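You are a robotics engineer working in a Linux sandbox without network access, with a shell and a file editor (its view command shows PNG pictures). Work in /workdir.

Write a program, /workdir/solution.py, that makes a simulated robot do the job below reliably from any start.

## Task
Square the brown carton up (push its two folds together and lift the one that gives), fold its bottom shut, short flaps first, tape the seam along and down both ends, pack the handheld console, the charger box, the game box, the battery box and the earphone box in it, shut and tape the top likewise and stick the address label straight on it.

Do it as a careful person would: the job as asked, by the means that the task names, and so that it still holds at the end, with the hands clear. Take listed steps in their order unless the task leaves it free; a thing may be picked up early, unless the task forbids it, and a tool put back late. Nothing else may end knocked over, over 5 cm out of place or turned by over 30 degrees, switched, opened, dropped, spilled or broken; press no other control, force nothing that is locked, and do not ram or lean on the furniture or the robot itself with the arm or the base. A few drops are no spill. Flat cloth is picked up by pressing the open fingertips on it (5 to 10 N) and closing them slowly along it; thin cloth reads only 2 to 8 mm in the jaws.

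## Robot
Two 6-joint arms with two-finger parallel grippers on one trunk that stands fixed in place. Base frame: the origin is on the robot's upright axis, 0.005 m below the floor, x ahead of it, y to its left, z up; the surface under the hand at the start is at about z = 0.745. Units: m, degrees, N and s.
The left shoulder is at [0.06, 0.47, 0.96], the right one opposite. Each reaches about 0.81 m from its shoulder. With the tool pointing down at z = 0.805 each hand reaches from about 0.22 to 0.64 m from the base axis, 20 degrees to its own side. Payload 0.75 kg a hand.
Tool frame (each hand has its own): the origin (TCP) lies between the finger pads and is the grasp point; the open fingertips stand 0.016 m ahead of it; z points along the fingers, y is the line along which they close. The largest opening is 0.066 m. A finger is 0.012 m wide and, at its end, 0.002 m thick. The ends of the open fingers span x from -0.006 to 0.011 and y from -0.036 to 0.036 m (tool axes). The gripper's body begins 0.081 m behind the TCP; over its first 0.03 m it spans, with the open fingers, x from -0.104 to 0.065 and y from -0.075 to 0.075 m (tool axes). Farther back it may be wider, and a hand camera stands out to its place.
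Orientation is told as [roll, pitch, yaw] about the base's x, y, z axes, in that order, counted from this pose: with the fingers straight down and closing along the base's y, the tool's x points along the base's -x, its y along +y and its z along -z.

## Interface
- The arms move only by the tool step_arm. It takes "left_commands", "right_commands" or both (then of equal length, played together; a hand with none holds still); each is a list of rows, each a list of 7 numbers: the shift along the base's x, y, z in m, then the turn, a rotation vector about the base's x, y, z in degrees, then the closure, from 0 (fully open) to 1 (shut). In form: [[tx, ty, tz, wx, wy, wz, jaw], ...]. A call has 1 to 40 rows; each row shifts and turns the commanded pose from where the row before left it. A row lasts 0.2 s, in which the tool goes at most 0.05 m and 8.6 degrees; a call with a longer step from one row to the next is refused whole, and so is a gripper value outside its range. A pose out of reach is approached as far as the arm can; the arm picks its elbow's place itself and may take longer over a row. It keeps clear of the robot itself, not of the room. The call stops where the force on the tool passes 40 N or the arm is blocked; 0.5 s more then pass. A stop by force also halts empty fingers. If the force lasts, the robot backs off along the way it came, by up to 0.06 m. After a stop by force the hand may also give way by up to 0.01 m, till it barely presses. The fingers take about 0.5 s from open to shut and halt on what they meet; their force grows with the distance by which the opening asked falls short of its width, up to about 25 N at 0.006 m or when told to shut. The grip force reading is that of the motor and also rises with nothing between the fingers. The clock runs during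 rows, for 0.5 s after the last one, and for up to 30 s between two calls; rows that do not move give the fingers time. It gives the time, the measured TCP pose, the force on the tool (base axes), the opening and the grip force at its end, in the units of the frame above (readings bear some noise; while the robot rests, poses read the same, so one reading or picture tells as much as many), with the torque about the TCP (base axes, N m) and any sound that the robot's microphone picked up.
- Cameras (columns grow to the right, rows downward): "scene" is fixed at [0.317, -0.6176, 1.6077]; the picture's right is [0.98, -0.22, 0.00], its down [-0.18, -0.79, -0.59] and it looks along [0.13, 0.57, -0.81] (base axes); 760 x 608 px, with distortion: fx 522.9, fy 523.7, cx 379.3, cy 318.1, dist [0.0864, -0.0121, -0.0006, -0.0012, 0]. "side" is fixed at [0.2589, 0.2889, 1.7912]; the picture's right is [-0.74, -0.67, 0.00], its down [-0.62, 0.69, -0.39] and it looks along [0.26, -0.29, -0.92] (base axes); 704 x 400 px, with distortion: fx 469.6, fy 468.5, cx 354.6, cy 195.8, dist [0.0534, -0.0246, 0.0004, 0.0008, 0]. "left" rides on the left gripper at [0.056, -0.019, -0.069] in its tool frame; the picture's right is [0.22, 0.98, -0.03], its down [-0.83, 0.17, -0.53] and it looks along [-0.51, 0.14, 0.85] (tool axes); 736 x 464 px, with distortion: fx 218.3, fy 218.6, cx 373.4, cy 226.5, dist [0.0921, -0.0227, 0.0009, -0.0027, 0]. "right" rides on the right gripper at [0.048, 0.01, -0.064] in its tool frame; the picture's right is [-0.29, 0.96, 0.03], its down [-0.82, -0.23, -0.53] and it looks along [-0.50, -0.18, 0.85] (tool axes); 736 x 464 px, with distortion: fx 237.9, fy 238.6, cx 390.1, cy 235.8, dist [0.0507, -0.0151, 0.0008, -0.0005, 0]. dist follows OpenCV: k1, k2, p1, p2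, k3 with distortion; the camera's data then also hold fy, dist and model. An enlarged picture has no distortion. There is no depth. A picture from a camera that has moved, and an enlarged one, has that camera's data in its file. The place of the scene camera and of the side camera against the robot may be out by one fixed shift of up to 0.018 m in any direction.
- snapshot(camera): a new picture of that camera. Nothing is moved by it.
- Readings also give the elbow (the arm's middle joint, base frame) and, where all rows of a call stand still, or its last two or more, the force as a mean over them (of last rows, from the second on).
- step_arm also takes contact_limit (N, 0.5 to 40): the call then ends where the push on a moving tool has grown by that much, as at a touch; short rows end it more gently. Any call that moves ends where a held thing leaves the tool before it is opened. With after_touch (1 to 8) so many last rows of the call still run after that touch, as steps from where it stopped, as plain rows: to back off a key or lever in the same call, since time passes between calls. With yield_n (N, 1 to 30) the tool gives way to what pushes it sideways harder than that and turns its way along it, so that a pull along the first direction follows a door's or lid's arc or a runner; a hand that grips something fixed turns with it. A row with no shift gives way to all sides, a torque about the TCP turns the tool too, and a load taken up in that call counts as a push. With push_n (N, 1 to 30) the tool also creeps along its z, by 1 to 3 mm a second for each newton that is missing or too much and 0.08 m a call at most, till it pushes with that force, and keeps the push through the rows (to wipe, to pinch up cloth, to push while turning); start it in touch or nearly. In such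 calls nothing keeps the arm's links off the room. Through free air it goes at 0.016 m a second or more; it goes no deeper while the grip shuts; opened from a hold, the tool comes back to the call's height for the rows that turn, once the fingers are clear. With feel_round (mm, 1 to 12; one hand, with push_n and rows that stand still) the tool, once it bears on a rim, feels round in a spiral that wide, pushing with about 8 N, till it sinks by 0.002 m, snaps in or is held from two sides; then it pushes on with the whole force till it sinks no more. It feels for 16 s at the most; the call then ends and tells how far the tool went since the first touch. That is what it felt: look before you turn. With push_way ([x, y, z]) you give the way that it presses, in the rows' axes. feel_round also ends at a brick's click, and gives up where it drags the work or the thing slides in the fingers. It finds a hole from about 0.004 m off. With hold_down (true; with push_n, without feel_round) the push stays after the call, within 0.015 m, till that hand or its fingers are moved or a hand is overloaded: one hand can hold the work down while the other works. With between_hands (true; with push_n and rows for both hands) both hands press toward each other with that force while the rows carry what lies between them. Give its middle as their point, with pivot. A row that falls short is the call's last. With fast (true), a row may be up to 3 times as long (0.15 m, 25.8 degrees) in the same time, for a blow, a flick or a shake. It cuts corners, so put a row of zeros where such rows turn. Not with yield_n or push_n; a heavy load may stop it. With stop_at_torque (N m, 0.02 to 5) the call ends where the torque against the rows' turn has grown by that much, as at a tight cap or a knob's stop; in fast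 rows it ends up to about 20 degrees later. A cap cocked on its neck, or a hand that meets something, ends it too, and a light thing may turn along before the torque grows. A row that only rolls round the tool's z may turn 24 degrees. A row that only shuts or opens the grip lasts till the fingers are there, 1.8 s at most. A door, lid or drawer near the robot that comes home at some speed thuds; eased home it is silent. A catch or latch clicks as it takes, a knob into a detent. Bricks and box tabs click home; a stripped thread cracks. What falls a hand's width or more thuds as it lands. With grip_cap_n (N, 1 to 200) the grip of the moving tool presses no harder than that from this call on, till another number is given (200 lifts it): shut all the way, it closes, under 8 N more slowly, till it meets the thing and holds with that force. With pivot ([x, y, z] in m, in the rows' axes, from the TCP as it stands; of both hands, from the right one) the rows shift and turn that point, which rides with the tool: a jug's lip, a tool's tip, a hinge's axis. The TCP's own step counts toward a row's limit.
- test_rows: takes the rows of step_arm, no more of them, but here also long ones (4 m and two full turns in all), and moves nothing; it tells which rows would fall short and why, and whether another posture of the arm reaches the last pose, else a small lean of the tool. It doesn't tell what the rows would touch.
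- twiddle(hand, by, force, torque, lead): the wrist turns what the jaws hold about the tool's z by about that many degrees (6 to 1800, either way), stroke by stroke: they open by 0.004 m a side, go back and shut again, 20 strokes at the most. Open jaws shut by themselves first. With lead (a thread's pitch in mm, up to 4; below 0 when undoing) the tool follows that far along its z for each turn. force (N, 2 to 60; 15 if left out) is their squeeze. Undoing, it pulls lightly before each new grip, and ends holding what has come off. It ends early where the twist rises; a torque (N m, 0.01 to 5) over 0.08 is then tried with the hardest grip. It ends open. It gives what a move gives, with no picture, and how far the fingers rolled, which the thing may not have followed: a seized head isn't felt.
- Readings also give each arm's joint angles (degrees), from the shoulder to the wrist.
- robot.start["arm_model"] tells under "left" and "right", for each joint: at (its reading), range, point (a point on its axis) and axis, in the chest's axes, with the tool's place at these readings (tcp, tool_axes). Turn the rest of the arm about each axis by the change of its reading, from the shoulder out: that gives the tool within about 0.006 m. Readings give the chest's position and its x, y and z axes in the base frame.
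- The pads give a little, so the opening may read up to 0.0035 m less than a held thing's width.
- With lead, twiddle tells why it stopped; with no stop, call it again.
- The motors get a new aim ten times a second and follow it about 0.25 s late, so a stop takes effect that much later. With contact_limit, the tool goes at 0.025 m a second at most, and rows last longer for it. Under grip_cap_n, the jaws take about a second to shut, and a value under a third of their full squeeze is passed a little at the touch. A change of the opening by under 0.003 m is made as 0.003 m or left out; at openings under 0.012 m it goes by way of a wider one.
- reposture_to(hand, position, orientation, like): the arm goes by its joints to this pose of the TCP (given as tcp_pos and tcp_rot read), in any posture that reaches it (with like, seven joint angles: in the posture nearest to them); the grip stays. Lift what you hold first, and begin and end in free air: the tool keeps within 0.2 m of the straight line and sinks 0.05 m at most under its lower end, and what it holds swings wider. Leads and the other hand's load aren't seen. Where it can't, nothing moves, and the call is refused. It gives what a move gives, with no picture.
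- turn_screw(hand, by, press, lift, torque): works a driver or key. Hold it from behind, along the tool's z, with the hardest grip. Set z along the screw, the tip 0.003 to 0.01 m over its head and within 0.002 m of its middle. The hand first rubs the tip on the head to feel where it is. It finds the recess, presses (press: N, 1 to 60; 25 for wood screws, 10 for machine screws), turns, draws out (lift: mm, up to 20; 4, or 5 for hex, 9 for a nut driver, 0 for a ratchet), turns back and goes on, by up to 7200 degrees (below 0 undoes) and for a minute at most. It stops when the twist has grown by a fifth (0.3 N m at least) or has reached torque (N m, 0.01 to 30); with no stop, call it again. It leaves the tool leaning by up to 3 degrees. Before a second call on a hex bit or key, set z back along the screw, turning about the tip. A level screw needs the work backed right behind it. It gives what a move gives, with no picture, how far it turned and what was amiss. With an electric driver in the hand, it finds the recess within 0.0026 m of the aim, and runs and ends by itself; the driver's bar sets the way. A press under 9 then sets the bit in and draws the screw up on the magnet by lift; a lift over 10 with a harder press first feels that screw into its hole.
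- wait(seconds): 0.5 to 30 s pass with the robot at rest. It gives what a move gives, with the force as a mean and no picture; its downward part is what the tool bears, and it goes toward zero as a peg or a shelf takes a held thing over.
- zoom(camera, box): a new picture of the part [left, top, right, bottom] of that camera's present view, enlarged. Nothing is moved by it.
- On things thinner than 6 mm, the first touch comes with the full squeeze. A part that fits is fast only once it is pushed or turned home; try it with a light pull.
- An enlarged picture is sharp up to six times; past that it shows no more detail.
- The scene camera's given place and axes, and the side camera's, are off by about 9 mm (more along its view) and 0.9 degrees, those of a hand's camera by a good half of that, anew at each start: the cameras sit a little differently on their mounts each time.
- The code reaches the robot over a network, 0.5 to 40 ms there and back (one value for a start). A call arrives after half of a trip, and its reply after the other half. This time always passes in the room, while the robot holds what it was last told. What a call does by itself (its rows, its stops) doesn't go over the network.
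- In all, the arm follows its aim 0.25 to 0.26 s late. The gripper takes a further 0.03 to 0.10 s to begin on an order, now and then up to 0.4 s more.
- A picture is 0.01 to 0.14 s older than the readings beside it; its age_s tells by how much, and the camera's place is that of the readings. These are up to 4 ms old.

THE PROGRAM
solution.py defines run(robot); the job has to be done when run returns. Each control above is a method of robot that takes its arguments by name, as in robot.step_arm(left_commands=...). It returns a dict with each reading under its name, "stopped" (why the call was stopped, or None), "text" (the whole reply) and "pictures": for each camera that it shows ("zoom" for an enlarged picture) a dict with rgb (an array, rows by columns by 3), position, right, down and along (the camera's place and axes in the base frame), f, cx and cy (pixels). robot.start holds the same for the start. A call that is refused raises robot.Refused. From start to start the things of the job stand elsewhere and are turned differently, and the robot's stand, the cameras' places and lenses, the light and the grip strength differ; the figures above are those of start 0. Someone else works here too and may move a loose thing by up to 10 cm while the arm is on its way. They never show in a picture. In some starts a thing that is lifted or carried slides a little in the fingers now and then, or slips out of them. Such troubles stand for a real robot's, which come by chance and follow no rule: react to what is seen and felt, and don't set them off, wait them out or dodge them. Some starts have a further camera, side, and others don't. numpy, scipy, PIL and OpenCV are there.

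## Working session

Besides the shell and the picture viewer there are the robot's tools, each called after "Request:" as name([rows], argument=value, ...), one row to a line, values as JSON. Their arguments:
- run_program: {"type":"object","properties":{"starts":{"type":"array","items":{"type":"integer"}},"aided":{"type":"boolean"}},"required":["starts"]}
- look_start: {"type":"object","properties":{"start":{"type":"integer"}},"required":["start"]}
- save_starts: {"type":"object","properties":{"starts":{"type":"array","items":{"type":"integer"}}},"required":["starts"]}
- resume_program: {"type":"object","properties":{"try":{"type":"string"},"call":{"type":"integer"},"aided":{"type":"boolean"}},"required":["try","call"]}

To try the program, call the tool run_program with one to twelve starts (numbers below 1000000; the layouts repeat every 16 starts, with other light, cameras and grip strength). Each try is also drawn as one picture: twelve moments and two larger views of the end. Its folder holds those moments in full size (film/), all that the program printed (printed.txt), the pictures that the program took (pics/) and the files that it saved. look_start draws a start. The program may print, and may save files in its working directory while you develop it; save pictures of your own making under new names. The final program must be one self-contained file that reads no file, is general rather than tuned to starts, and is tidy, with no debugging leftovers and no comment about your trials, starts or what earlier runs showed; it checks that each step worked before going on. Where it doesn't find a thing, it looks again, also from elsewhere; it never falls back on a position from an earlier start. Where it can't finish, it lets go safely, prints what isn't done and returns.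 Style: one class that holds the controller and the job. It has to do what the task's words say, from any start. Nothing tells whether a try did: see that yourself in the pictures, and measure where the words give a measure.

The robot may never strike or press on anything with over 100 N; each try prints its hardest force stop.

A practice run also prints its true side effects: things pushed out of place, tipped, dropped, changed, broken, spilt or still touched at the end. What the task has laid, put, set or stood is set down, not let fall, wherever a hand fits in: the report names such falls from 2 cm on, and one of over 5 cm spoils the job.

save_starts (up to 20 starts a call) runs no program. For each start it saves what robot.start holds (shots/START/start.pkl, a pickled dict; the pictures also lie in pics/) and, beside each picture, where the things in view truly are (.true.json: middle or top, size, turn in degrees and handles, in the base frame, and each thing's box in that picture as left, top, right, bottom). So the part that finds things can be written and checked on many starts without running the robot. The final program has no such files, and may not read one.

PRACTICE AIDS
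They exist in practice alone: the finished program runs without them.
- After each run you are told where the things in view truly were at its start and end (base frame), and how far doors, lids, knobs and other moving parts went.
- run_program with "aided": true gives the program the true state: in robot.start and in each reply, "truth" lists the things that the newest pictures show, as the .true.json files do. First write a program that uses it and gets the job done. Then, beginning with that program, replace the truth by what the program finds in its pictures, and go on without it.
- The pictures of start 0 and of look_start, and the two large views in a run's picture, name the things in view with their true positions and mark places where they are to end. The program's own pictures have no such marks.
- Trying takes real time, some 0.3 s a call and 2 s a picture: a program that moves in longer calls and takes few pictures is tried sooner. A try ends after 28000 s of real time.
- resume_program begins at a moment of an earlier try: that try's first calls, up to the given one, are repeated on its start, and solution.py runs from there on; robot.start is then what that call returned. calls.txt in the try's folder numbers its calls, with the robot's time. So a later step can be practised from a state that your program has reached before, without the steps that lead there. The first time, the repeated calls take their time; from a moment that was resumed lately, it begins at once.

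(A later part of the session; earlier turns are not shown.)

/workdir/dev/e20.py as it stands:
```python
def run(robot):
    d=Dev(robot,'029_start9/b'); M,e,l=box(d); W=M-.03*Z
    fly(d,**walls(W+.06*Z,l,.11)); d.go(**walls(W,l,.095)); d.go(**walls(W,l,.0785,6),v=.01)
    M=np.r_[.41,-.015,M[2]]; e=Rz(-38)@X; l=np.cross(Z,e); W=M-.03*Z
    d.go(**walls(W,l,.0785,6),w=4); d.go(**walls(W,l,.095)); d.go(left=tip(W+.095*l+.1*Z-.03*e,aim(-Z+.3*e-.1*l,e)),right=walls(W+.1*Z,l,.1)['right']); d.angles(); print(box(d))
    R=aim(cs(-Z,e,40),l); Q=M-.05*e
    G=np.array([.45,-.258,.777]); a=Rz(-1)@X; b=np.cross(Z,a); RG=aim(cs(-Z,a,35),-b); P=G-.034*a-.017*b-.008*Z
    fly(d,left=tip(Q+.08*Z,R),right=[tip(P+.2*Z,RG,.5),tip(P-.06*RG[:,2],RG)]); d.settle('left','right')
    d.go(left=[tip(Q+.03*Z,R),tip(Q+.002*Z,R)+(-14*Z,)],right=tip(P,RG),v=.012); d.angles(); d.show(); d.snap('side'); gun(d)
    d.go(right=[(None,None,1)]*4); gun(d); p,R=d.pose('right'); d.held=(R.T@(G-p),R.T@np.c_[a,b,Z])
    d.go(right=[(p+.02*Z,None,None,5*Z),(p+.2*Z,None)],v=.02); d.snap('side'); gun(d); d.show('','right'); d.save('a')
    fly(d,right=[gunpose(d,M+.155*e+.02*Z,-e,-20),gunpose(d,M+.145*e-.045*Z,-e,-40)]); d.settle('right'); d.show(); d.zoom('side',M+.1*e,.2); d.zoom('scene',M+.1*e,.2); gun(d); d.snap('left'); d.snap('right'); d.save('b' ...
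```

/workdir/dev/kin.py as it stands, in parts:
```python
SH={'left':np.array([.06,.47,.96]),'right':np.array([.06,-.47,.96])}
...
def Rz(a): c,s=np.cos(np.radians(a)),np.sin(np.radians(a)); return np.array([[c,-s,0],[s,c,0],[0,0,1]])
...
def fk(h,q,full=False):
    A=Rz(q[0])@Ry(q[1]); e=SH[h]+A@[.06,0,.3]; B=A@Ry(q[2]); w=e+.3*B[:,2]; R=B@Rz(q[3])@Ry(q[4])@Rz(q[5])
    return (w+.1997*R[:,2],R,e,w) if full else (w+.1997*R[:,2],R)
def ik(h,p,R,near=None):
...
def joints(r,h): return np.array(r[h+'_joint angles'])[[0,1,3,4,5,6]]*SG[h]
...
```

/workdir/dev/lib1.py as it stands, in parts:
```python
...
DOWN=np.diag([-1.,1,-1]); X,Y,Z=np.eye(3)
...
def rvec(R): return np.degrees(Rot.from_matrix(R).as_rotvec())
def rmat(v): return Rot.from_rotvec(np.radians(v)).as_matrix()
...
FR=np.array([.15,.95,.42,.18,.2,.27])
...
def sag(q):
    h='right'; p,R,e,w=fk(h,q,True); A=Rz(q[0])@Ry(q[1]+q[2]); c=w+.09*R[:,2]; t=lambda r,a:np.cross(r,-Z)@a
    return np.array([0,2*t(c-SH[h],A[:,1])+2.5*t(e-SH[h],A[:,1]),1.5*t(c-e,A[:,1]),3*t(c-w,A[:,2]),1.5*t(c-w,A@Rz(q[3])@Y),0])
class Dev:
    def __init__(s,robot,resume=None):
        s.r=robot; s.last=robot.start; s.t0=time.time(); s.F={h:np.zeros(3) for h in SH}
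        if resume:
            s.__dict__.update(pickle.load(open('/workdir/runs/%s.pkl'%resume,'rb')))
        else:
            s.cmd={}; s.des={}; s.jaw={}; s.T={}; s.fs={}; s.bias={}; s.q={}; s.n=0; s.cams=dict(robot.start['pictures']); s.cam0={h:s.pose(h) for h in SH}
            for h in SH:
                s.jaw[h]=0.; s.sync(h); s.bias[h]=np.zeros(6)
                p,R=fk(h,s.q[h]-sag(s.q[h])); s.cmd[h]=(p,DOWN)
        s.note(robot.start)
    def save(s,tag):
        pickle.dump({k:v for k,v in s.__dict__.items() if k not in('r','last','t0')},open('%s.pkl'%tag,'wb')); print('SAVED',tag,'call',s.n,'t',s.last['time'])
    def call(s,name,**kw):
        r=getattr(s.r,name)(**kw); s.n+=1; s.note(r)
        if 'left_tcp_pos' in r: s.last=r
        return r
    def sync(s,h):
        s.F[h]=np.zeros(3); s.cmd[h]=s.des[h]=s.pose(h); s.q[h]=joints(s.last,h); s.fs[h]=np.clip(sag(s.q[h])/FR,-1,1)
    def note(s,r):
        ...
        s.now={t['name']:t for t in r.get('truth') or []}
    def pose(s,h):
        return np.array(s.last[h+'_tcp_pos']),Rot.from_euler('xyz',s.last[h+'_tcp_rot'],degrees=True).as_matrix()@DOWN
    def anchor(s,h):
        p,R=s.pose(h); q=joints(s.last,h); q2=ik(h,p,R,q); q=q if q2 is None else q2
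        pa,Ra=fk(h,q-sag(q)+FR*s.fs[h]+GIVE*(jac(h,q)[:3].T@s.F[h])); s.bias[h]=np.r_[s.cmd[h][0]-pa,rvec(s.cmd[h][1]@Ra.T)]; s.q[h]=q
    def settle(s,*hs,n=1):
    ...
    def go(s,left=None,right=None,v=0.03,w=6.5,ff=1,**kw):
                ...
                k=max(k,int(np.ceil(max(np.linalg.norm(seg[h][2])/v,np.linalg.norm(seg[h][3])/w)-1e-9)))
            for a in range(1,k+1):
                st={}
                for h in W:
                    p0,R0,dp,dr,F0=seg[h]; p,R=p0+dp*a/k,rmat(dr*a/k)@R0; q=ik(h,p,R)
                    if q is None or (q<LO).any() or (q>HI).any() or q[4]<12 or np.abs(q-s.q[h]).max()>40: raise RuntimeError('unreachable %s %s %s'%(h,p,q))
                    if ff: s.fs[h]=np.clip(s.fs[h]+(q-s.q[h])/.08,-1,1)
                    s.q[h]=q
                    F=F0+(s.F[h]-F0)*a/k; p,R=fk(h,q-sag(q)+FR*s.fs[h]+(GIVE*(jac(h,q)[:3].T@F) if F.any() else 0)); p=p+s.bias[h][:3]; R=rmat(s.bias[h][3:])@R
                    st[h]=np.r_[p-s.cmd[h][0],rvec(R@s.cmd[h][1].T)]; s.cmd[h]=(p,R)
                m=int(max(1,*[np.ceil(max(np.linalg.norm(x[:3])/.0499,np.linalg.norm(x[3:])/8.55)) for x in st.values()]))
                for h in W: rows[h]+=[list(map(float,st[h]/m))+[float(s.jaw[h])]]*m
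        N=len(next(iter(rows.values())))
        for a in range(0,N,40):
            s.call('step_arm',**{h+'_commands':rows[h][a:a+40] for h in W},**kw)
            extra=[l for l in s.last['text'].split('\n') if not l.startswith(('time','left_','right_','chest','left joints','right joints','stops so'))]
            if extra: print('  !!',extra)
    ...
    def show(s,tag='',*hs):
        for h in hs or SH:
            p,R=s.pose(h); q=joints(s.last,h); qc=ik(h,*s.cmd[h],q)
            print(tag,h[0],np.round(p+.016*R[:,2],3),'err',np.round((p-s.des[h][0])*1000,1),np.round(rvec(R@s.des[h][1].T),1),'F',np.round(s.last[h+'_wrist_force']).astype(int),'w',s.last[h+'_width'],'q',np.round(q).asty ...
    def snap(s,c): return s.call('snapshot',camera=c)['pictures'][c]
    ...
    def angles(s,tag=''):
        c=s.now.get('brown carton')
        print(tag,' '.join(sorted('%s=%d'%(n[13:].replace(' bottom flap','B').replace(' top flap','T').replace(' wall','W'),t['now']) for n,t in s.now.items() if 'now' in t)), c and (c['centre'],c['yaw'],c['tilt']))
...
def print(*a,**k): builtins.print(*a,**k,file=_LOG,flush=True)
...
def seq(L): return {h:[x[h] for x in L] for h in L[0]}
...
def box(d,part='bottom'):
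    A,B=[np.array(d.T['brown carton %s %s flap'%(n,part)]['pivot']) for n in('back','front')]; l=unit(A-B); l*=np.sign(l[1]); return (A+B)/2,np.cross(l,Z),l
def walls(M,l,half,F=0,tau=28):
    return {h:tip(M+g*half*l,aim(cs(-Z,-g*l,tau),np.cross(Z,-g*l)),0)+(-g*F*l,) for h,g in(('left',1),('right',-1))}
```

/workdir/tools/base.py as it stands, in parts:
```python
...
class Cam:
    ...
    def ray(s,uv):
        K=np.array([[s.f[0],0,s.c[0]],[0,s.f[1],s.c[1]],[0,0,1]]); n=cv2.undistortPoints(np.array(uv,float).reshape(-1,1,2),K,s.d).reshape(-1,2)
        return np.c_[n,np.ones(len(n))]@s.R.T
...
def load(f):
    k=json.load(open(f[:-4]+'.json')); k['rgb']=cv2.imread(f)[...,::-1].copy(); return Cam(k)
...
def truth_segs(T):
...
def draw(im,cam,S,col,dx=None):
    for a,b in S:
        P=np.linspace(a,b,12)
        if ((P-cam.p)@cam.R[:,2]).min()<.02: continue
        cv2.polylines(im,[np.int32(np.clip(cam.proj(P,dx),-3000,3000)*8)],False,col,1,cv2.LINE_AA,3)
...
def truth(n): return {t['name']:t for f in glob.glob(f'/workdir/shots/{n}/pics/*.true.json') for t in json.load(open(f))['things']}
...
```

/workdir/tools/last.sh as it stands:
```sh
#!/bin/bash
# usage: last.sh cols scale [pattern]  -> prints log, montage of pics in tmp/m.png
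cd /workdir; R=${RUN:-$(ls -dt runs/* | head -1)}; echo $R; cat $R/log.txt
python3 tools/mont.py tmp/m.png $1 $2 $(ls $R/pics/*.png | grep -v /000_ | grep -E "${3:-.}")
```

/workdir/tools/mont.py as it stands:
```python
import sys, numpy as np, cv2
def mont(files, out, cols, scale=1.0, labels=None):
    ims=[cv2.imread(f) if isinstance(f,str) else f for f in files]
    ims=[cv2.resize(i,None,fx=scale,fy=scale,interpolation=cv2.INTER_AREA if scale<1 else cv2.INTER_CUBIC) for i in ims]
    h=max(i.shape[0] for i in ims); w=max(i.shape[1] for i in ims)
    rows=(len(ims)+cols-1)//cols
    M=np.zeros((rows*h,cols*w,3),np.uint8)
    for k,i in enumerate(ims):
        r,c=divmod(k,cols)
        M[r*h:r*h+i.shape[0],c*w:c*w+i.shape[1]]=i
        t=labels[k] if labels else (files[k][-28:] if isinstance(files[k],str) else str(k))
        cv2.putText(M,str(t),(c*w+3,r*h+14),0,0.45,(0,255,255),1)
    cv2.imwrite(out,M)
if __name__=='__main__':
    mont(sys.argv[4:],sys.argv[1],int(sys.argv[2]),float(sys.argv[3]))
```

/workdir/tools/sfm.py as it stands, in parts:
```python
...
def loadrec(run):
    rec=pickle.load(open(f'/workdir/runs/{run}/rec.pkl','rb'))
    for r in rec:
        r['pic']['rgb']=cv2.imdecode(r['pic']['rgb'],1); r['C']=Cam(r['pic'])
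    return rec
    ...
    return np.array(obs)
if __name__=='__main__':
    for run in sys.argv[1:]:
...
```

View /workdir/tmp/m.png

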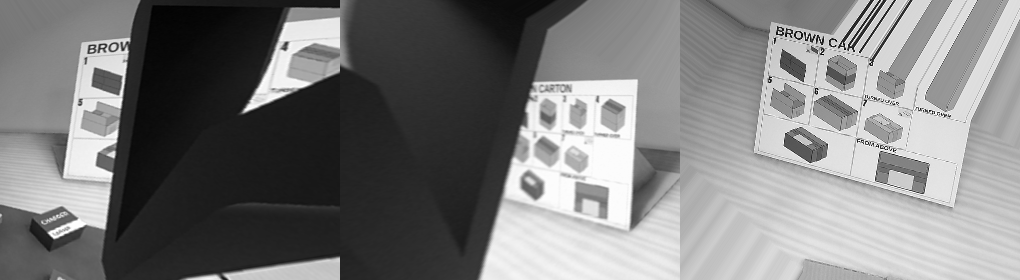

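```bash
cd /workdir && cat > tools/ba.py <<'E'
src_=open('/workdir/tools/sfm.py').read().split("if __name__")[0]; exec(src_)
def skew(v): return np.cross(np.eye(3),v[...,None,:])
def ba(Cs,obs,iters=30):
    N=len(Cs); ci=obs[:,0].astype(int); pi=obs[:,1].astype(int); M=pi.max()+1
    b=np.zeros((len(obs),3)); 
    for i,C in enumerate(Cs):
        m=ci==i
        if m.any(): r=C.ray(obs[m,2:4])@C.R; b[m]=r/np.linalg.norm(r,axis=1,keepdims=True)
    p0=np.array([C.p for C in Cs]); R0=np.array([C.R for C in Cs]); p=p0.copy(); R=R0.copy(); P=np.zeros((M,3)); P[pi]=obs[:,5:8]; P0=P.copy()
    sig=np.array([max(.25/C.f[0],.0003) for C in Cs])[ci]; W0=np.tile([1/.02**2]*3+[1/.08**2]*3,N)
    for it in range(iters):
        w=np.einsum('nij,nj->ni',R[ci],b); d=P[pi]-p[ci]; L=np.linalg.norm(d,axis=1); n=d/L[:,None]; r=n-w; e=np.linalg.norm(r,axis=1)/sig
        c=max(2,60*.75**it); wt=1/(1+(e/c)**2)**2/sig**2*(2/c)**2
        A=(np.eye(3)-n[:,:,None]*n[:,None])/L[:,None,None]; B=np.concatenate([-A,skew(w)],2)
        Hp=np.tile(np.eye(3)/.1**2,(M,1,1)); gp=(P-P0)/.1**2; np.add.at(Hp,pi,wt[:,None,None]*A@A); np.add.at(gp,pi,wt[:,None]*np.einsum('nji,nj->ni',A,r))
        Hc=np.zeros((N,6,6)); gc=np.zeros((N,6)); Bt=wt[:,None,None]*B.transpose(0,2,1); np.add.at(Hc,ci,Bt@B); np.add.at(gc,ci,np.einsum('nij,nj->ni',Bt,r))
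        I,J=np.meshgrid(range(6),range(3),indexing='ij'); E=sp.csr_matrix(((Bt@A).ravel(),((6*ci[:,None,None]+I).ravel(),(3*pi[:,None,None]+J).ravel())),(6*N,3*M))
        Vi=sp.bsr_matrix((np.linalg.inv(Hp),np.arange(M),np.arange(M+1))); EV=E@Vi
        H=sp.block_diag(Hc).toarray()-(EV@E.T).toarray(); g=gc.ravel()-EV@gp.ravel()
        x=np.c_[p-p0,Rot.from_matrix(R@R0.transpose(0,2,1)).as_rotvec()].ravel()
        dx=-np.linalg.solve(H+np.diag(W0),g+W0*x); P-=(Vi@(gp.ravel()+E.T@dx)).reshape(-1,3); dx=dx.reshape(-1,6); p+=dx[:,:3]; R=Rot.from_rotvec(dx[:,3:]).as_matrix()@R
    print('median e',np.median(e),'inl',(e<3).mean())
    return dict(p=p,R=R,P=P,H=H,e=e)
if __name__=='__main__':
    for run in sys.argv[1:]:
        rec=loadrec(run); o=ba([r['C'] for r in rec],np.load(f'/workdir/runs/{run}/obs.npy')); pickle.dump(o,open(f'/workdir/runs/{run}/ba.pkl','wb'))
E
time python3 tools/ba.py 032_start9 032_start8 032_start3
cat > tools/fit.py <<'E'
src_=open('/workdir/tools/sfm.py').read().split("if __name__")[0]; exec(src_)
lib=open('/workdir/dev/lib1.py').read(); exec(lib[lib.index('def sag'):lib.index('class Dev')])
def pose(l,h): return np.array(l[h+'_tcp_pos']),Rot.from_euler('xyz',l[h+'_tcp_rot'],degrees=True).as_matrix()@DOWN
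def data(run,h):
    rec=loadrec(run); o=pickle.load(open(f'/workdir/runs/{run}/ba.pkl','rb')); D=[]
    for i,r in enumerate(rec):
        if r['cam']!=h: continue
        p,R=pose(r['last'],h); q=joints(r['last'],h); C=np.linalg.inv(o['H'][6*i:6*i+6,6*i:6*i+6]+np.eye(6))
        D.append(dict(i=i,q=q,pc=R.T@(r['C'].p-p),Rc=R.T@r['C'].R,p=o['p'][i],R=o['R'][i],C=C,fs=r['fs'][h],sag=sag(q),p0=r['C'].p,R0=r['C'].R))
    return D
E
cat > tmp/f1.py <<'E'
exec(open('/workdir/tools/fit.py').read()); np.set_printoptions(precision=2)
for run in('032_start9','032_start8','032_start3'):
  for h in SH:
    D=data(run,h); pc=np.mean([d['pc'] for d in D],0); Rc=D[0]['Rc']
    print(run,h,'sd',np.median([np.sqrt(np.diag(d['C'])) for d in D],0)*[1e3,1e3,1e3,57,57,57],'raw',np.std([d['p']-d['p0'] for d in D],0)*1e3,np.mean([np.linalg.norm(rvec(d['R']@d['R0'].T)) for d in D]))
    def res(x,raw=False):
        out=[]
        for d in D:
            p,R=fk(h,d['q']+x[:6]+x[19:25]*d['sag']+x[25:31]*d['fs']+x[31:37]*np.tanh(d['sag']/.01)); p,R=p+R@(pc+x[6:9]*1e-3),R@rmat(x[9:12])@Rc
            G=rmat(x[15:18]); p=SH[h]+(1+x[18]/100)*G@(p-SH[h])+x[12:15]*1e-3; r=np.r_[p-d['p'],np.radians(rvec(G@R@d['R'].T))]
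            out.append(r if raw else np.linalg.solve(np.linalg.cholesky(d['C']*4+np.diag([.0005]*3+[.001]*3)**2),r))
        return np.array(out)
    for name,free in (('offs',range(19)),('flex',range(25)),('dir',range(31)),('sign',range(37))):
        free=list(free)
        def f(y): x=np.zeros(37); x[free]=y; return np.r_[res(x).ravel(),x/np.r_[[3]*6,[5]*3,[.5]*3,[30]*3,[3]*3,5,[3]*18]]
        s=least_squares(f,np.zeros(len(free)),loss='soft_l1',max_nfev=12); x=np.zeros(37); x[free]=s.x; print(name,round(s.cost),np.sqrt(np.median(res(x,1)**2,0))*1.48*[1e3,1e3,1e3,57,57,57])
    print(' off',x[:6],'eye',x[6:12],'base',x[12:19],'\n flex',x[19:25],'dir',x[25:31],'sign',x[31:37])
E
python3 tmp/f1.py
```

```text
median e 0.7468150268465652 inl 0.882588573873138
median e 0.854294968835114 inl 0.863592919677333
median e 0.7614899577188552 inl 0.8910647677178705
032_start9 left sd [0.22 0.26 0.39 0.03 0.04 0.03] raw [2.91 4.03 2.79] 2.687464232056391
offs 45 [0.39 0.37 0.46 0.05 0.06 0.05]
flex 57 [0.44 0.4  0.65 0.05 0.07 0.06]
dir 255 [1.38 3.05 1.31 0.15 0.15 0.18]
sign 61 [0.46 0.59 0.53 0.06 0.08 0.05]
 off [ 0.06 -0.18  0.1  -0.46  1.96  2.25] eye [-2.37  3.08  5.49 -0.44  0.18 -0.26] base [ 5.15  2.92 -0.79  0.33  0.06  0.06  1.94] 
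 flex [-0.    0.03 -0.33 -0.51 -0.11 -0.  ] dir [-0.   -0.   -0.01 -0.    0.01  0.02] sign [-0.   -0.18  0.1   0.04 -0.    0.  ]
032_start9 right sd [0.36 0.37 0.47 0.03 0.05 0.04] raw [4.06 5.22 4.39] 4.556211969814931
offs 84 [0.78 0.84 0.76 0.07 0.09 0.06]
flex 401 [4.14 2.89 3.26 0.19 0.3  0.19]
dir 595 [5.35 4.81 5.26 0.22 0.46 0.31]
sign 501 [4.85 4.01 4.58 0.2  0.37 0.24]
 off [ 0.25 -0.04 -0.   -3.54  0.26 -0.53] eye [-0.51  0.4  -1.67 -0.17  0.08 -0.99] base [-0.12 -1.12  0.26  0.33  0.23  0.25 -0.07] 
 flex [-0.   -0.01  0.16  0.25  0.11  0.  ] dir [ 0.02  0.01  0.02 -0.01 -0.04  0.01] sign [-0.   -0.04 -0.    0.04  0.02  0.  ]
032_start8 left sd [0.26 0.3  0.43 0.03 0.05 0.04] raw [3.37 5.75 5.36] 2.1642068536447385
offs 53 [0.26 0.59 0.57 0.05 0.07 0.05]
flex 49 [0.34 0.56 0.48 0.06 0.06 0.05]
dir 58 [0.53 0.58 0.51 0.05 0.05 0.05]
sign 250 [1.57 2.01 1.37 0.15 0.11 0.21]
 off [-0.28 -0.35  0.19  2.36 -0.23 -0.61] eye [-6.7   1.69  0.81 -0.74 -0.15 -0.73] base [ 1.02  4.46 -1.27  0.09  1.18 -0.27  0.3 ] 
 flex [-0.    0.05 -0.99 -0.42  0.01  0.  ] dir [ 0.02 -0.    0.02  0.    0.03  0.03] sign [-0.   -0.35  0.19  0.03  0.05  0.  ]
032_start8 right sd [0.3  0.26 0.47 0.03 0.04 0.03] raw [2.61 3.54 2.55] 2.1006545530799015
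offs 66 [0.54 0.5  0.65 0.09 0.07 0.1 ]
flex 62 [0.45 0.53 0.81 0.06 0.08 0.1 ]
dir 88 [0.73 1.11 0.87 0.06 0.07 0.1 ]
sign 85 [0.66 1.06 0.85 0.06 0.07 0.08]
 off [-0.29 -0.11  0.09  1.48  0.89 -3.14] eye [-1.35 -5.95  1.75 -0.21 -0.32  0.96] base [-1.66  0.76 -1.62 -0.01  0.39 -0.29  1.32] 
 flex [-0.    0.06 -0.36 -0.58 -0.14 -0.  ] dir [ 0.03  0.    0.01  0.01  0.02 -0.01] sign [-0.   -0.11  0.09  0.05  0.02  0.  ]
032_start3 left sd [0.21 0.32 0.4  0.04 0.04 0.03] raw [4.59 4.93 4.6 ] 4.149754352768498
offs 384 [1.54 3.07 4.07 0.17 0.29 0.27]
flex 185 [0.62 1.46 1.27 0.09 0.14 0.11]
dir 755 [3.63 7.06 8.1  0.5  0.53 0.58]
sign 809 [3.99 7.03 8.25 0.54 0.55 0.61]
 off [-0.73 -0.93  0.82  3.51 -2.84 -2.32] eye [-1.22 -1.27 -1.99  0.22 -0.34 -0.83] base [-1.43 -0.62  1.43  0.9  -0.12 -0.72 -2.07] 
 flex [-0.    0.48  0.16  0.22  0.11  0.  ] dir [ 0.06  0.04  0.08 -0.05  0.05 -0.05] sign [-0.   -0.93  0.82  0.03  0.03  0.  ]
032_start3 right sd [0.56 0.47 0.59 0.05 0.06 0.06] raw [3.63 4.   3.52] 4.484119800750766
offs 73 [1.06 0.77 0.79 0.09 0.1  0.07]
flex 61 [0.63 0.71 0.74 0.09 0.08 0.07]
dir 211 [1.42 2.49 2.55 0.18 0.18 0.24]
sign 216 [1.47 2.59 2.52 0.19 0.2  0.24]
 off [ 0.05 -0.44  0.35  3.14 -2.3  -1.68] eye [-2.8   1.1   0.54  0.84 -0.2  -2.96] base [-2.22  6.25  3.41  0.23  0.77  0.04 -0.48] 
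 flex [-0.    0.09  0.12 -0.28 -0.    0.  ] dir [-0.   -0.01 -0.04 -0.02  0.02 -0.01] sign [-0.   -0.44  0.35 -0.06 -0.03  0.  ]
real	0m14.646s
user	0m14.671s
sys	0m0.148s
```

```bash
cd /workdir && cat > tmp/f1.py <<'E'
exec(open('/workdir/tools/fit.py').read()); np.set_printoptions(precision=2)
def gn(f,n,it=5):
    x=np.zeros(n)
    for i in range(it):
        r=f(x); J=np.array([(f(x+1e-3*e)-r)/1e-3 for e in np.eye(n)]).T; w=1/(1+(r/3)**2) if i>1 else np.ones(len(r)); H=J.T@(w[:,None]*J); x=x-np.linalg.solve(H,J.T@(w*r))
    return x,np.sum(9*np.log1p((f(x)/3)**2)),np.sqrt(np.diag(np.linalg.inv(H)))
for run in('032_start9','032_start8','032_start3'):
    DD={h:data(run,h) for h in SH}; K=36
    def res(X_,raw=False):
      out=[]; G=rmat(X_[-4:-1]); O=np.array([.4,0,.9])
      for k,h in enumerate(SH):
        x=X_[K*k:K*k+K]; D=DD[h]; pc=np.mean([d['pc'] for d in D],0); Rc=D[0]['Rc']
        for d in D:
            p,R=fk(h,d['q']+x[:6]+x[12:18]*d['sag']+x[18:24]*d['fs']+x[24:30]*np.tanh(d['sag']/.01)); p,R=p+R@(pc+x[6:9]*1e-3),R@rmat(x[9:12])@Rc
            B=rmat(x[33:36]); p,R=SH[h]+B@(p-SH[h])+x[30:33]*1e-3,B@R
            p=O+(1+X_[-1]/100)*G@(p-O)+X_[-7:-4]*1e-3; r=np.r_[p-d['p'],np.radians(rvec(G@R@d['R'].T))]
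            out.append(r if raw else np.linalg.solve(np.linalg.cholesky(d['C']*4+np.diag([.0003]*3+[.0007]*3)**2),r))
      return np.array(out)
    for name,free in (('offs',[*range(12)]),('flex',[*range(18)]),('sign',[*range(24),27]),('base',[*range(24),27,*range(30,35)])):
        free=free+[K+i for i in free]+list(range(2*K,2*K+7)); pr=np.r_[np.tile(np.r_[[3]*6,[5]*3,[.5]*3,[1]*18,[10]*3,[1]*3],2),[30]*3,[3]*3,5]
        def f(y): x=np.zeros(2*K+7); x[free]=y; return np.r_[res(x).ravel(),x/pr]
        y,c,sd=gn(f,len(free),4); x=np.zeros(2*K+7); x[free]=y; print(run,name,round(c),np.sqrt(np.median(res(x,1)**2,0))*1.48*[1e3,1e3,1e3,57,57,57],x[-7:])
        for k in(0,K):
          if name!='flex': print('    off',x[k:k+6],'eye',x[k+6:k+12],*(['flex',x[k+13:k+17],'dir',x[k+18:k+24],'sign',x[k+27].round(2)] if name=='sign' else [x[k+30:k+36]] if name=='base' else []))
        if name=='offs':
            np.save(f'/workdir/runs/{run}/cal.npy',x)
            if run[-1]=='9': q=np.array([42,17,133,-87,23,-56.]); a,b=fk('right',q),fk('right',q+x[K:K+6]); print((b[0]+.016*b[1][:,2]-a[0]-.016*a[1][:,2])*1e3)
E
time python3 tmp/f1.py
```

```text
032_start9 offs 473 [0.55 0.42 0.72 0.07 0.08 0.07] [ 7.72 -3.61 -2.79  0.34 -0.01 -0.32  1.35]
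    off [ 0.34 -0.02 -0.23 -0.5   1.92  1.9 ] eye [-2.51  3.14  6.81 -0.44  0.19  0.03]
    off [ 1.22  0.03  0.09 -3.47  0.5  -1.14] eye [-4.59  3.93 -7.83 -0.12  0.35 -0.08]
[-0.64  8.22  2.59]
032_start9 flex 414 [0.5  0.4  0.59 0.06 0.08 0.06] [ 7.75 -3.46 -2.23  0.34 -0.07 -0.31  1.36]
032_start9 sign 399 [0.51 0.44 0.6  0.05 0.08 0.06] [ 7.71 -3.56 -2.14  0.33 -0.07 -0.31  1.37]
    off [ 0.32  0.09 -0.16 -0.51  1.91  1.87] eye [-2.49  3.13  6.92 -0.43  0.19  0.03] flex [-0.01 -0.2  -0.01  0.11] dir [-0.01  0.    0.01 -0.   -0.    0.02] sign 0.01
    off [ 1.22  0.1   0.09 -3.44  0.52 -1.12] eye [-4.56  3.86 -7.64 -0.12  0.33 -0.08] flex [ 0.   -0.05  0.65  0.73] dir [-0.01 -0.01  0.    0.01 -0.01 -0.  ] sign -0.01
032_start9 base 329 [0.42 0.42 0.45 0.05 0.07 0.06] [ 7.76 -2.42 -3.28  0.29  0.05 -0.17  1.57]
    off [ 0.18 -0.04 -0.06 -0.51  1.92  1.86] eye [-2.59  3.23  6.78 -0.41  0.18  0.02] [ 1.48 -1.25  0.44  0.09 -0.12  0.  ]
    off [ 1.06 -0.37  0.23 -3.43  0.58 -1.12] eye [-4.37  3.84 -8.37 -0.13  0.29 -0.08] [-0.61  0.98 -0.81 -0.17  0.14  0.  ]
032_start8 offs 592 [0.42 0.66 0.71 0.11 0.08 0.07] [ 0.42  7.51 -5.55 -0.02  0.6   0.16  1.4 ]
    off [-1.06 -0.15 -0.11  2.21 -0.37 -1.54] eye [-10.33   2.79   5.11  -0.72   0.01  -0.05]
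    off [-0.77 -0.18 -0.13  1.44  0.94 -2.18] eye [-1.26 -5.85  1.83 -0.16 -0.34 -0.02]
032_start8 flex 452 [0.36 0.59 0.66 0.08 0.07 0.07] [ 0.48  7.04 -5.59 -0.02  0.59  0.12  1.39]
032_start8 sign 433 [0.41 0.61 0.66 0.08 0.06 0.06] [ 0.56  7.25 -5.63 -0.02  0.59  0.14  1.38]
    off [-1.03 -0.24 -0.01  2.21 -0.37 -1.52] eye [-10.18   2.9    5.12  -0.71  -0.01  -0.05] flex [ 0.04 -0.13  0.51  0.72] dir [-0.   -0.01 -0.01  0.   -0.01  0.01] sign 0.01
    off [-0.75 -0.19  0.07  1.45  0.92 -2.18] eye [-1.38 -5.79  1.66 -0.16 -0.32 -0.02] flex [ 0.02 -0.42 -0.83 -0.37] dir [ 0.02  0.    0.01 -0.    0.01  0.  ] sign 0.04
032_start8 base 369 [0.43 0.55 0.59 0.06 0.07 0.06] [ 0.57  5.57 -5.47  0.03  0.59 -0.04  1.42]
    off [-0.84 -0.59  0.1   2.21 -0.3  -1.52] eye [-10.17   2.91   4.38  -0.7   -0.04  -0.05] [-1.11  0.07 -1.1   0.13  0.29  0.  ]
    off [-0.56 -0.02  0.03  1.46  0.89 -2.16] eye [-1.55 -5.87  2.12 -0.17 -0.3  -0.02] [ 1.18  0.55  0.48  0.01 -0.18  0.  ]
032_start3 offs 602 [0.64 0.66 0.91 0.09 0.12 0.08] [-16.41   8.91   7.3    0.39   0.74   0.74  -1.65]
    off [-1.4   0.08  0.34  3.98 -2.91 -2.66] eye [-4.75 -3.88  1.01 -0.18 -0.06 -0.03]
    off [-1.08 -0.04  0.16  3.05 -2.37 -4.8 ] eye [-2.09  2.67  1.85  0.85 -0.21 -0.13]
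032_start3 flex 570 [0.68 0.62 0.98 0.08 0.13 0.09] [-16.26   8.6    7.26   0.39   0.72   0.71  -1.65]
032_start3 sign 542 [0.72 0.6  0.91 0.08 0.12 0.08] [-16.34   8.76   7.25   0.39   0.74   0.72  -1.64]
    off [-1.38 -0.06  0.5   3.97 -2.92 -2.66] eye [-4.87 -3.81  1.16 -0.17 -0.06 -0.03] flex [ 0.06 -0.17  0.05 -0.16] dir [-0.01  0.01 -0.01  0.   -0.02 -0.02] sign 0.02
    off [-1.06 -0.02  0.11  3.04 -2.38 -4.79] eye [-2.21  2.67  1.84  0.85 -0.2  -0.13] flex [-0.02  0.13 -0.14 -0.4 ] dir [ 0.    0.01 -0.01  0.    0.01 -0.02] sign -0.0
032_start3 base 437 [0.52 0.56 0.66 0.09 0.09 0.08] [-15.78   6.24   7.59   0.33   0.73   0.38  -1.71]
    off [-1.09 -0.07  0.61  3.95 -2.89 -2.71] eye [-4.68 -3.83  0.54 -0.14 -0.08 -0.03] [-2.62  0.81 -0.99  0.12 -0.1   0.  ]
    off [-0.77  0.23 -0.15  2.99 -2.42 -4.88] eye [-2.21  2.72  2.89  0.89 -0.2  -0.13] [ 0.92 -0.12  1.8   0.16  0.16  0.  ]
real	0m26.011s
user	0m29.592s
sys	0m0.248s
```

```bash
cd /workdir
cat > tmp/f2.py <<'E'
exec(open('/workdir/tools/fit.py').read()); ims=[]
for n in(9,8,3):
    run='032_start%d'%n; x=np.load(f'/workdir/runs/{run}/cal.npy'); rec=loadrec(run); T=truth(n)
    for r in rec: T.update(r['truth'])
    row=[]
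    for k,h in enumerate(SH):
        r=[r for r in rec if r['cam']==h][0]; y=x[36*k:]; C=r['C']; p,R=pose(r['last'],h); pc=R.T@(C.p-p); Rc=R.T@C.R; p,R=fk(h,joints(r['last'],h)+y[:6]); C.p=p+R@(pc+y[6:9]*1e-3); C.R=R@rmat(y[9:12])@Rc
        im=(255*(C.rgb[...,::-1]/255.)**.6).astype(np.uint8); draw(im,C,truth_segs(T),(0,255,0)); draw(im,C,[(p+R@[-.006,g*.033,.016],p+R@[.006,g*.033,.016]) for g in(-1,1)],(0,0,255)); row.append(im)
    ims.append(np.hstack(row))
cv2.imwrite('/workdir/tmp/m.png',np.vstack(ims))
E
python3 tmp/f2.py
```

```text
(no output)
```

View /workdir/tmp/m.png

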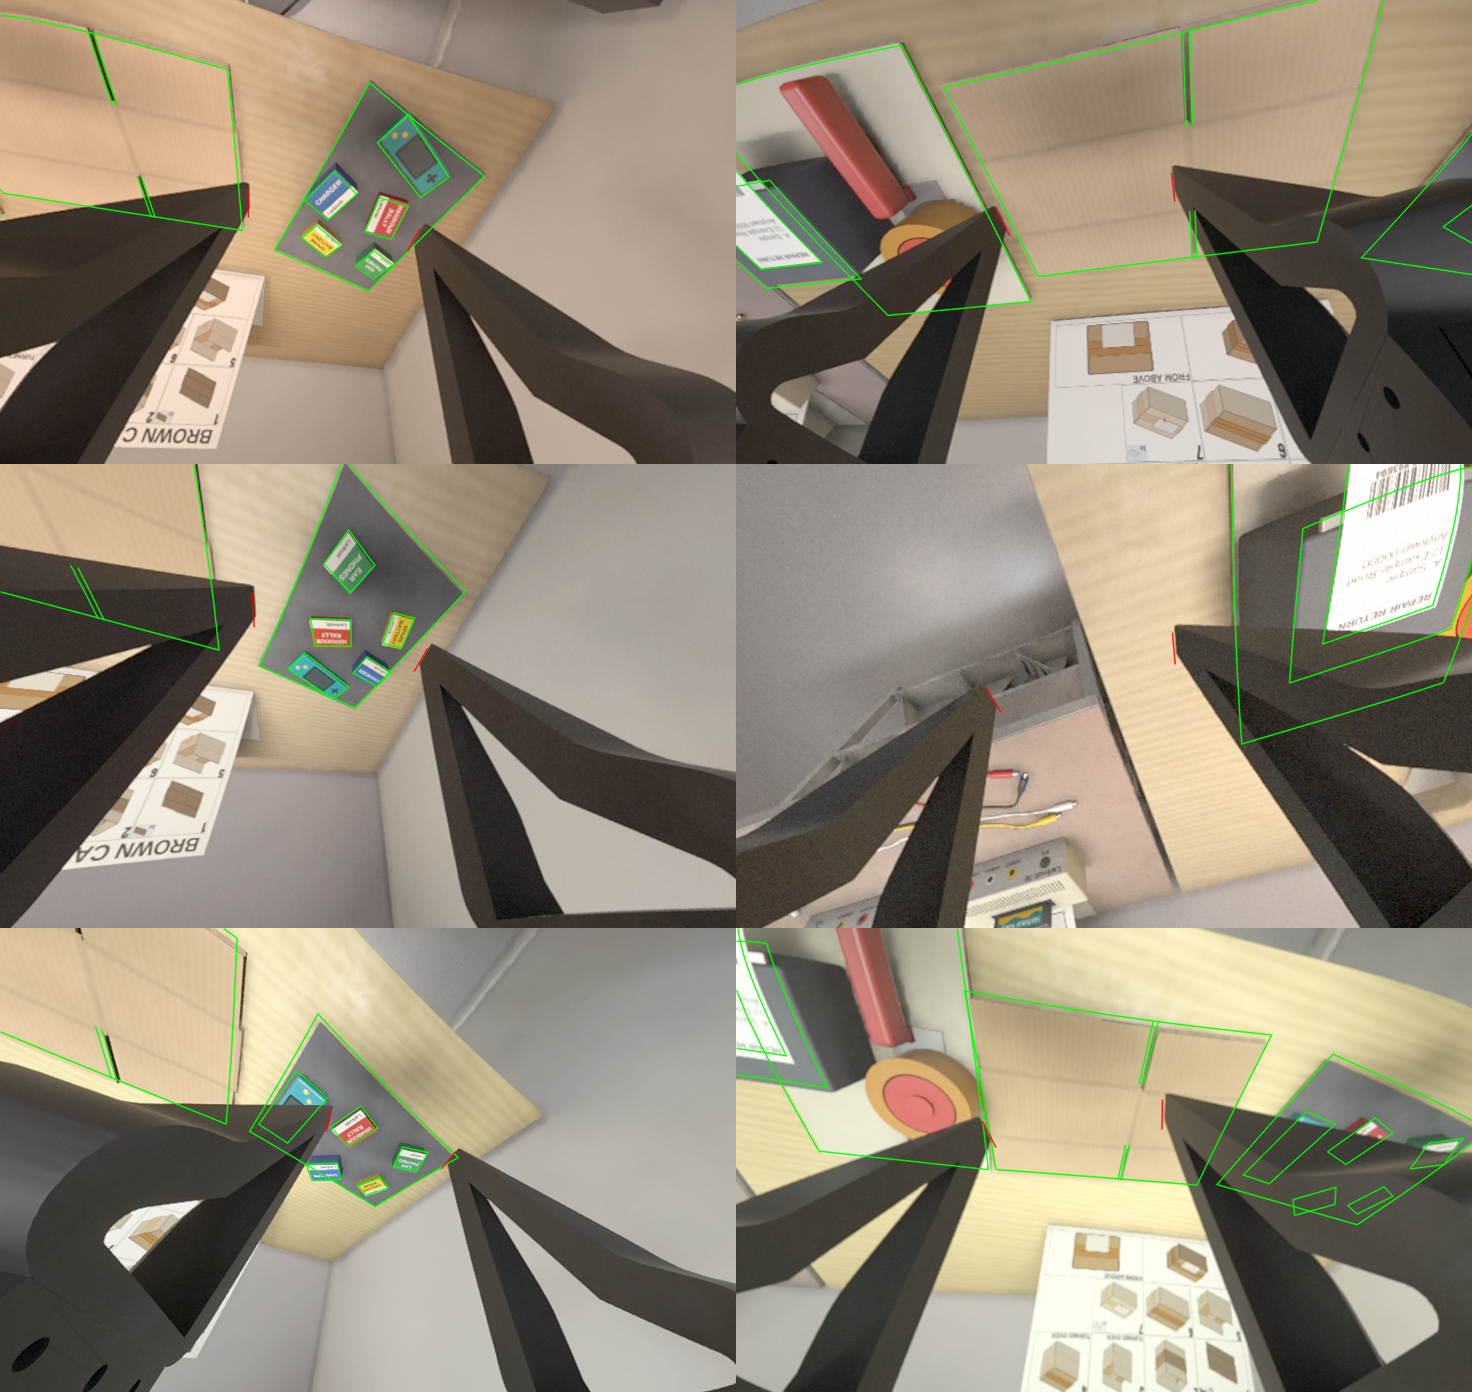

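```bash
cd /workdir && python3 - <<'E'
s=open('dev/lib1.py').read()
s=s.replace("class Dev:","OFF=dict(left=np.array([.34,-.02,-.23,-.5,1.92,1.9]),right=np.array([1.22,.03,.09,-3.47,.5,-1.14]))\nclass Dev:")
s=s.replace("s.F[h]=np.zeros(3); s.cmd[h]=s.des[h]=s.pose(h); s.q[h]=joints(s.last,h);","s.F[h]=np.zeros(3); s.cmd[h]=s.read(h); s.des[h]=s.pose(h); s.q[h]=joints(s.last,h)+OFF[h];")
s=s.replace("    def pose(s,h):\n","    def pose(s,h):\n        q=joints(s.last,h); q2=ik(h,*s.read(h),q); return fk(h,(q if q2 is None else q2)+OFF[h])\n    def read(s,h):\n")
s=s.replace("pa,Ra=fk(h,q-sag(q)","pa,Ra=fk(h,q-OFF[h]-sag(q)").replace("p,R=fk(h,q-sag(q)+FR","p,R=fk(h,q-OFF[h]-sag(q)+FR").replace("p,R=fk(h,s.q[h]-sag(s.q[h]))","p,R=fk(h,s.q[h]-OFF[h]-sag(s.q[h]))")
s=s.replace(",'dq',None if qc is None else np.round(q-qc-sag(q),1))",")")
open('dev/lib1.py','w').write(s)
s=open('dev/e20.py').read()
s=s.replace("d.go(**walls(W,l,.095)); d.go(**walls(W,l,.0785,6),v=.01)","d.go(**walls(W,l,.095)); d.angles(); d.go(**walls(W,l,.0785,6),v=.01); d.angles(); d.show()")
s=s.replace("d.go(**walls(W,l,.0785,6),w=4);","d.go(**seq([walls(W,Rz(a)@l,.0785,6) for a in (30,20,10,0)]),w=4); d.angles(); d.show();")
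s=s.replace("print(box(d))","M,e,l=box(d); print(M,e)")
open('dev/e20.py','w').write(s)
E
cat dev/lib1.py dev/e20.py > solution.py; python3 tools/dry.py 9 029_start9/b 2>&1 | tail -1
```

```text
RuntimeError: unreachable right [ 0.6641 -0.0181  1.0933]
```

Request:
resume_program(try="029_start9", call=123, aided=true)

```text
start 9: the program ran to its end; ended at 253 s after 19 calls; force stops 0; side effects: pk gun is still touched; pk carton back bottom is still touched; pk carton front bottom is still touched; picture: runs/033_start9/film.png
truly, at the start (base frame, m): brown carton middle [0.445, 0.083, 0.742], turned -89.0 degrees; handheld console middle [0.365, 0.463, 0.758], turned -125.0 degrees; brown carton inside top [0.4, 0.082, 0.819], turned -89.0 degrees; charger box middle [0.446, 0.345, 0.766], turned 147.0 degrees; game box middle [0.476, 0.452, 0.758], turned -5.0 degrees; battery box middle [0.55, 0.344, 0.759], turned -125.0 degrees; earphone box middle [0.582, 0.459, 0.762], turned -120.0 degrees; address label middle [0.39, -0.376, 0.823], turned -91.0 degrees; brown carton back bottom flap middle [0.359, -0.069, 0.751], turned to 0.0 degrees (shut 90.0, open 0.0); brown carton right bottom flap middle [0.363, -0.104, 0.744], turned to -0.0 degrees (shut 90.0, open 0.0); brown carton back wall middle [0.448, -0.067, 0.751], turned to 178.0 degrees (shut 90.0, open 0.0); brown carton front bottom flap middle [0.356, 0.081, 0.742], turned to 0.0 degrees (shut 90.0, open 0.0); brown carton right wall middle [0.448, -0.102, 0.744], turned to 2.0 degrees (shut 90.0, open 0.0); brown carton left bottom flap middle [0.359, 0.116, 0.748], turned to 0.0 degrees (shut 90.0, open 0.0); brown carton left wall middle [0.444, 0.118, 0.748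], turned to 2.0 degrees (shut 90.0, open 0.0); brown carton back top flap middle [0.536, -0.065, 0.751], turned to 0.0 degrees (shut 90.0, open 0.0)
truly, at the end (base frame, m): brown carton middle [0.389, -0.093, 0.867], turned -38.0 degrees; handheld console middle [0.365, 0.463, 0.758], turned -125.0 degrees; brown carton inside top [0.436, -0.032, 0.911], turned -38.0 degrees; charger box middle [0.446, 0.345, 0.766], turned 147.0 degrees; game box middle [0.476, 0.452, 0.758], turned -5.0 degrees; battery box middle [0.55, 0.344, 0.759], turned -125.0 degrees; earphone box middle [0.582, 0.459, 0.762], turned -120.0 degrees; address label middle [0.39, -0.376, 0.823], turned -91.0 degrees; brown carton left bottom flap middle [0.379, 0.013, 0.913], turned to 90.0 degrees (shut 90.0, open 0.0); red tape gun middle [0.661, -0.195, 0.949], turned 134.0 degrees; brown carton back bottom flap middle [0.461, -0.002, 0.917], turned to 90.3 degrees (shut 90.0, open 0.0); brown carton front bottom flap middle [0.413, -0.063, 0.917], turned to 90.3 degrees (shut 90.0, open 0.0); brown carton left wall middle [0.349, 0.037, 0.867], turned to 89.8 degrees (shut 90.0, open 0.0); brown carton back wall middle [0.484, 0.028, 0.867], turned to 90.2 degrees (shut 90.0, open 0.0); brown carton right bottom flap middle [0.495, -0.078, 0.913], turned to 90.0 degrees (shut 90.0, open 0.0); brown carton left top flap middle [0.349, 0.037, 0.782], turned to 0.0 degrees (shut 90.0, open 0.0)
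truly, parts that move: brown carton back bottom flap turns from 90 (shut) to 0 (open) degrees: 0 at the start, 0 to 90.3 on the way, 90.3 at the end; brown carton right bottom flap turns from 90 (shut) to 0 (open) degrees: -0 at the start, -0 to 90 on the way, 90 at the end; brown carton back wall turns from 90 (shut) to 0 (open) degrees: 178 at the start, 90.1 to 178 on the way, 90.2 at the end; brown carton front bottom flap turns from 90 (shut) to 0 (open) degrees: 0 at the start, 0 to 90.3 on the way, 90.3 at the end; brown carton right wall turns from 90 (shut) to 0 (open) degrees: 2 at the start, 2 to 89.9 on the way, 89.8 at the end; brown carton left bottom flap turns from 90 (shut) to 0 (open) degrees: 0 at the start, 0 to 90 on the way, 90 at the end; brown carton left wall turns from 90 (shut) to 0 (open) degrees: 2 at the start, 2 to 89.9 on the way, 89.8 at the end; brown carton back top flap turns from 90 (shut) to 0 (open) degrees: 0 at the start, 0 to 1 on the way, 0.4 at the end
```

```bash
cd /workdir && tools/last.sh 3 0.7 | cut -c1-200
```

```text
runs/033_start9
 backB=48 backT=1 backW=90 frontB=51 frontT=0 leftB=87 rightB=87 rightW=89 ([0.409, -0.072, 0.867], -3.0, 90)
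 backB=48 backT=0 backW=90 frontB=51 frontT=0 leftB=87 rightB=87 rightW=89 ([0.409, -0.072, 0.867], -3.0, 90)
 l [0.418 0.085 0.887] err [0.9 2.4 0.5] [ 0.3 -0.2 -0.2] F [-7 14  0] w 0.066 q [-38  27  88 -28  51  68]
 r [ 0.412 -0.079  0.889] err [ 3.1 -4.6  2. ] [-0.5  0.3 -0.2] F [ -7 -15   0] w 0.066 q [ 39  25  90  30  49 -60]
 backB=48 backT=0 backW=90 frontB=51 frontT=0 leftB=87 leftW=89 rightB=87 ([0.391, -0.09, 0.867], -38.0, 90)
 l [0.463 0.051 0.889] err [4.2 4.  2. ] [-0.  -0.6  0.2] F [-8 16 -2] w 0.066 q [-37  52  41 -27  86  91]
 r [ 0.361 -0.078  0.886] err [-0.2 -0.7 -1.3] [0.  0.6 0.2] F [ 2  0 -1] w 0.066 q [ 51  16 106   4  30   1]
 backB=48 backW=90 frontB=51 frontT=0 leftB=87 leftW=89 rightB=87 rightW=89 ([0.39, -0.092, 0.867], -38.0, 90)
[ 0.437  -0.0315  0.917 ] [ 0.7897 -0.6135  0.    ]
 backB=90 backW=90 frontB=90 leftB=90 leftW=89 ([0.389, -0.093, 0.867], -38.0, 90)
 l [0.396 0.    0.925] err [-2.1  1.1  6.2] [-0.5 -0.6 -0.3] F [-2 -1 24] w 0.0648 q [-60  23  92  29  28 -44]
 r [ 0.416 -0.274  0.769] err [ 0.4  0.3 -0.2] [0.5 0.1 0.4] F [-5 -1  4] w 0.0328 q [ 39  23 131 -91  21 -49]
 gun ([0.45, -0.258, 0.777], -1.0, 0, [[0.356, -0.274, 0.777]]) w 0.0328 0.0 F [-5.2, -1.3, 3.8] [-0.17, -0.08, -0.18]
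 gun ([0.451, -0.256, 0.777], -2.0, 0, [[0.357, -0.271, 0.777]]) w 0.0217 24.0 F [-5.3, -3.6, 4.4] [-0.07, 0.23, -0.05]
 gun ([0.452, -0.256, 0.972], -1.0, 5, [[0.358, -0.272, 0.98]]) w 0.0217 24.7 F [0.0, 0.4, -10.0] [0.04, 0.16, 0.07]
 r [ 0.417 -0.275  0.967] err [ 0.5 -0.7 -2. ] [0.2 0.1 0.3] F [  0   0 -10] w 0.0217 q [  39   -6  119  -29   43 -118]
SAVED a call 136 t 246.3
 l [0.395 0.    0.925] err [-2.3  1.1  6.2] [-0.4 -0.7 -0.3] F [-1  2 24] w 0.0648 q [-60  23  92  29  28 -44]
 r [ 0.667 -0.196  0.985] err [1.3 2.3 0.8] [ 0.7 -0.1 -0.2] F [-13  -2  -4] w 0.0217 q [  8  50  46  68  66 -38]
 gun ([0.661, -0.195, 0.949], 134.0, 93, [[0.693, -0.23, 1.032]]) w 0.0217 24.2 F [-12.7, -2.3, -3.5] [0.01, 0.03, 0.21]
SAVED b call 142 t 253.3
```

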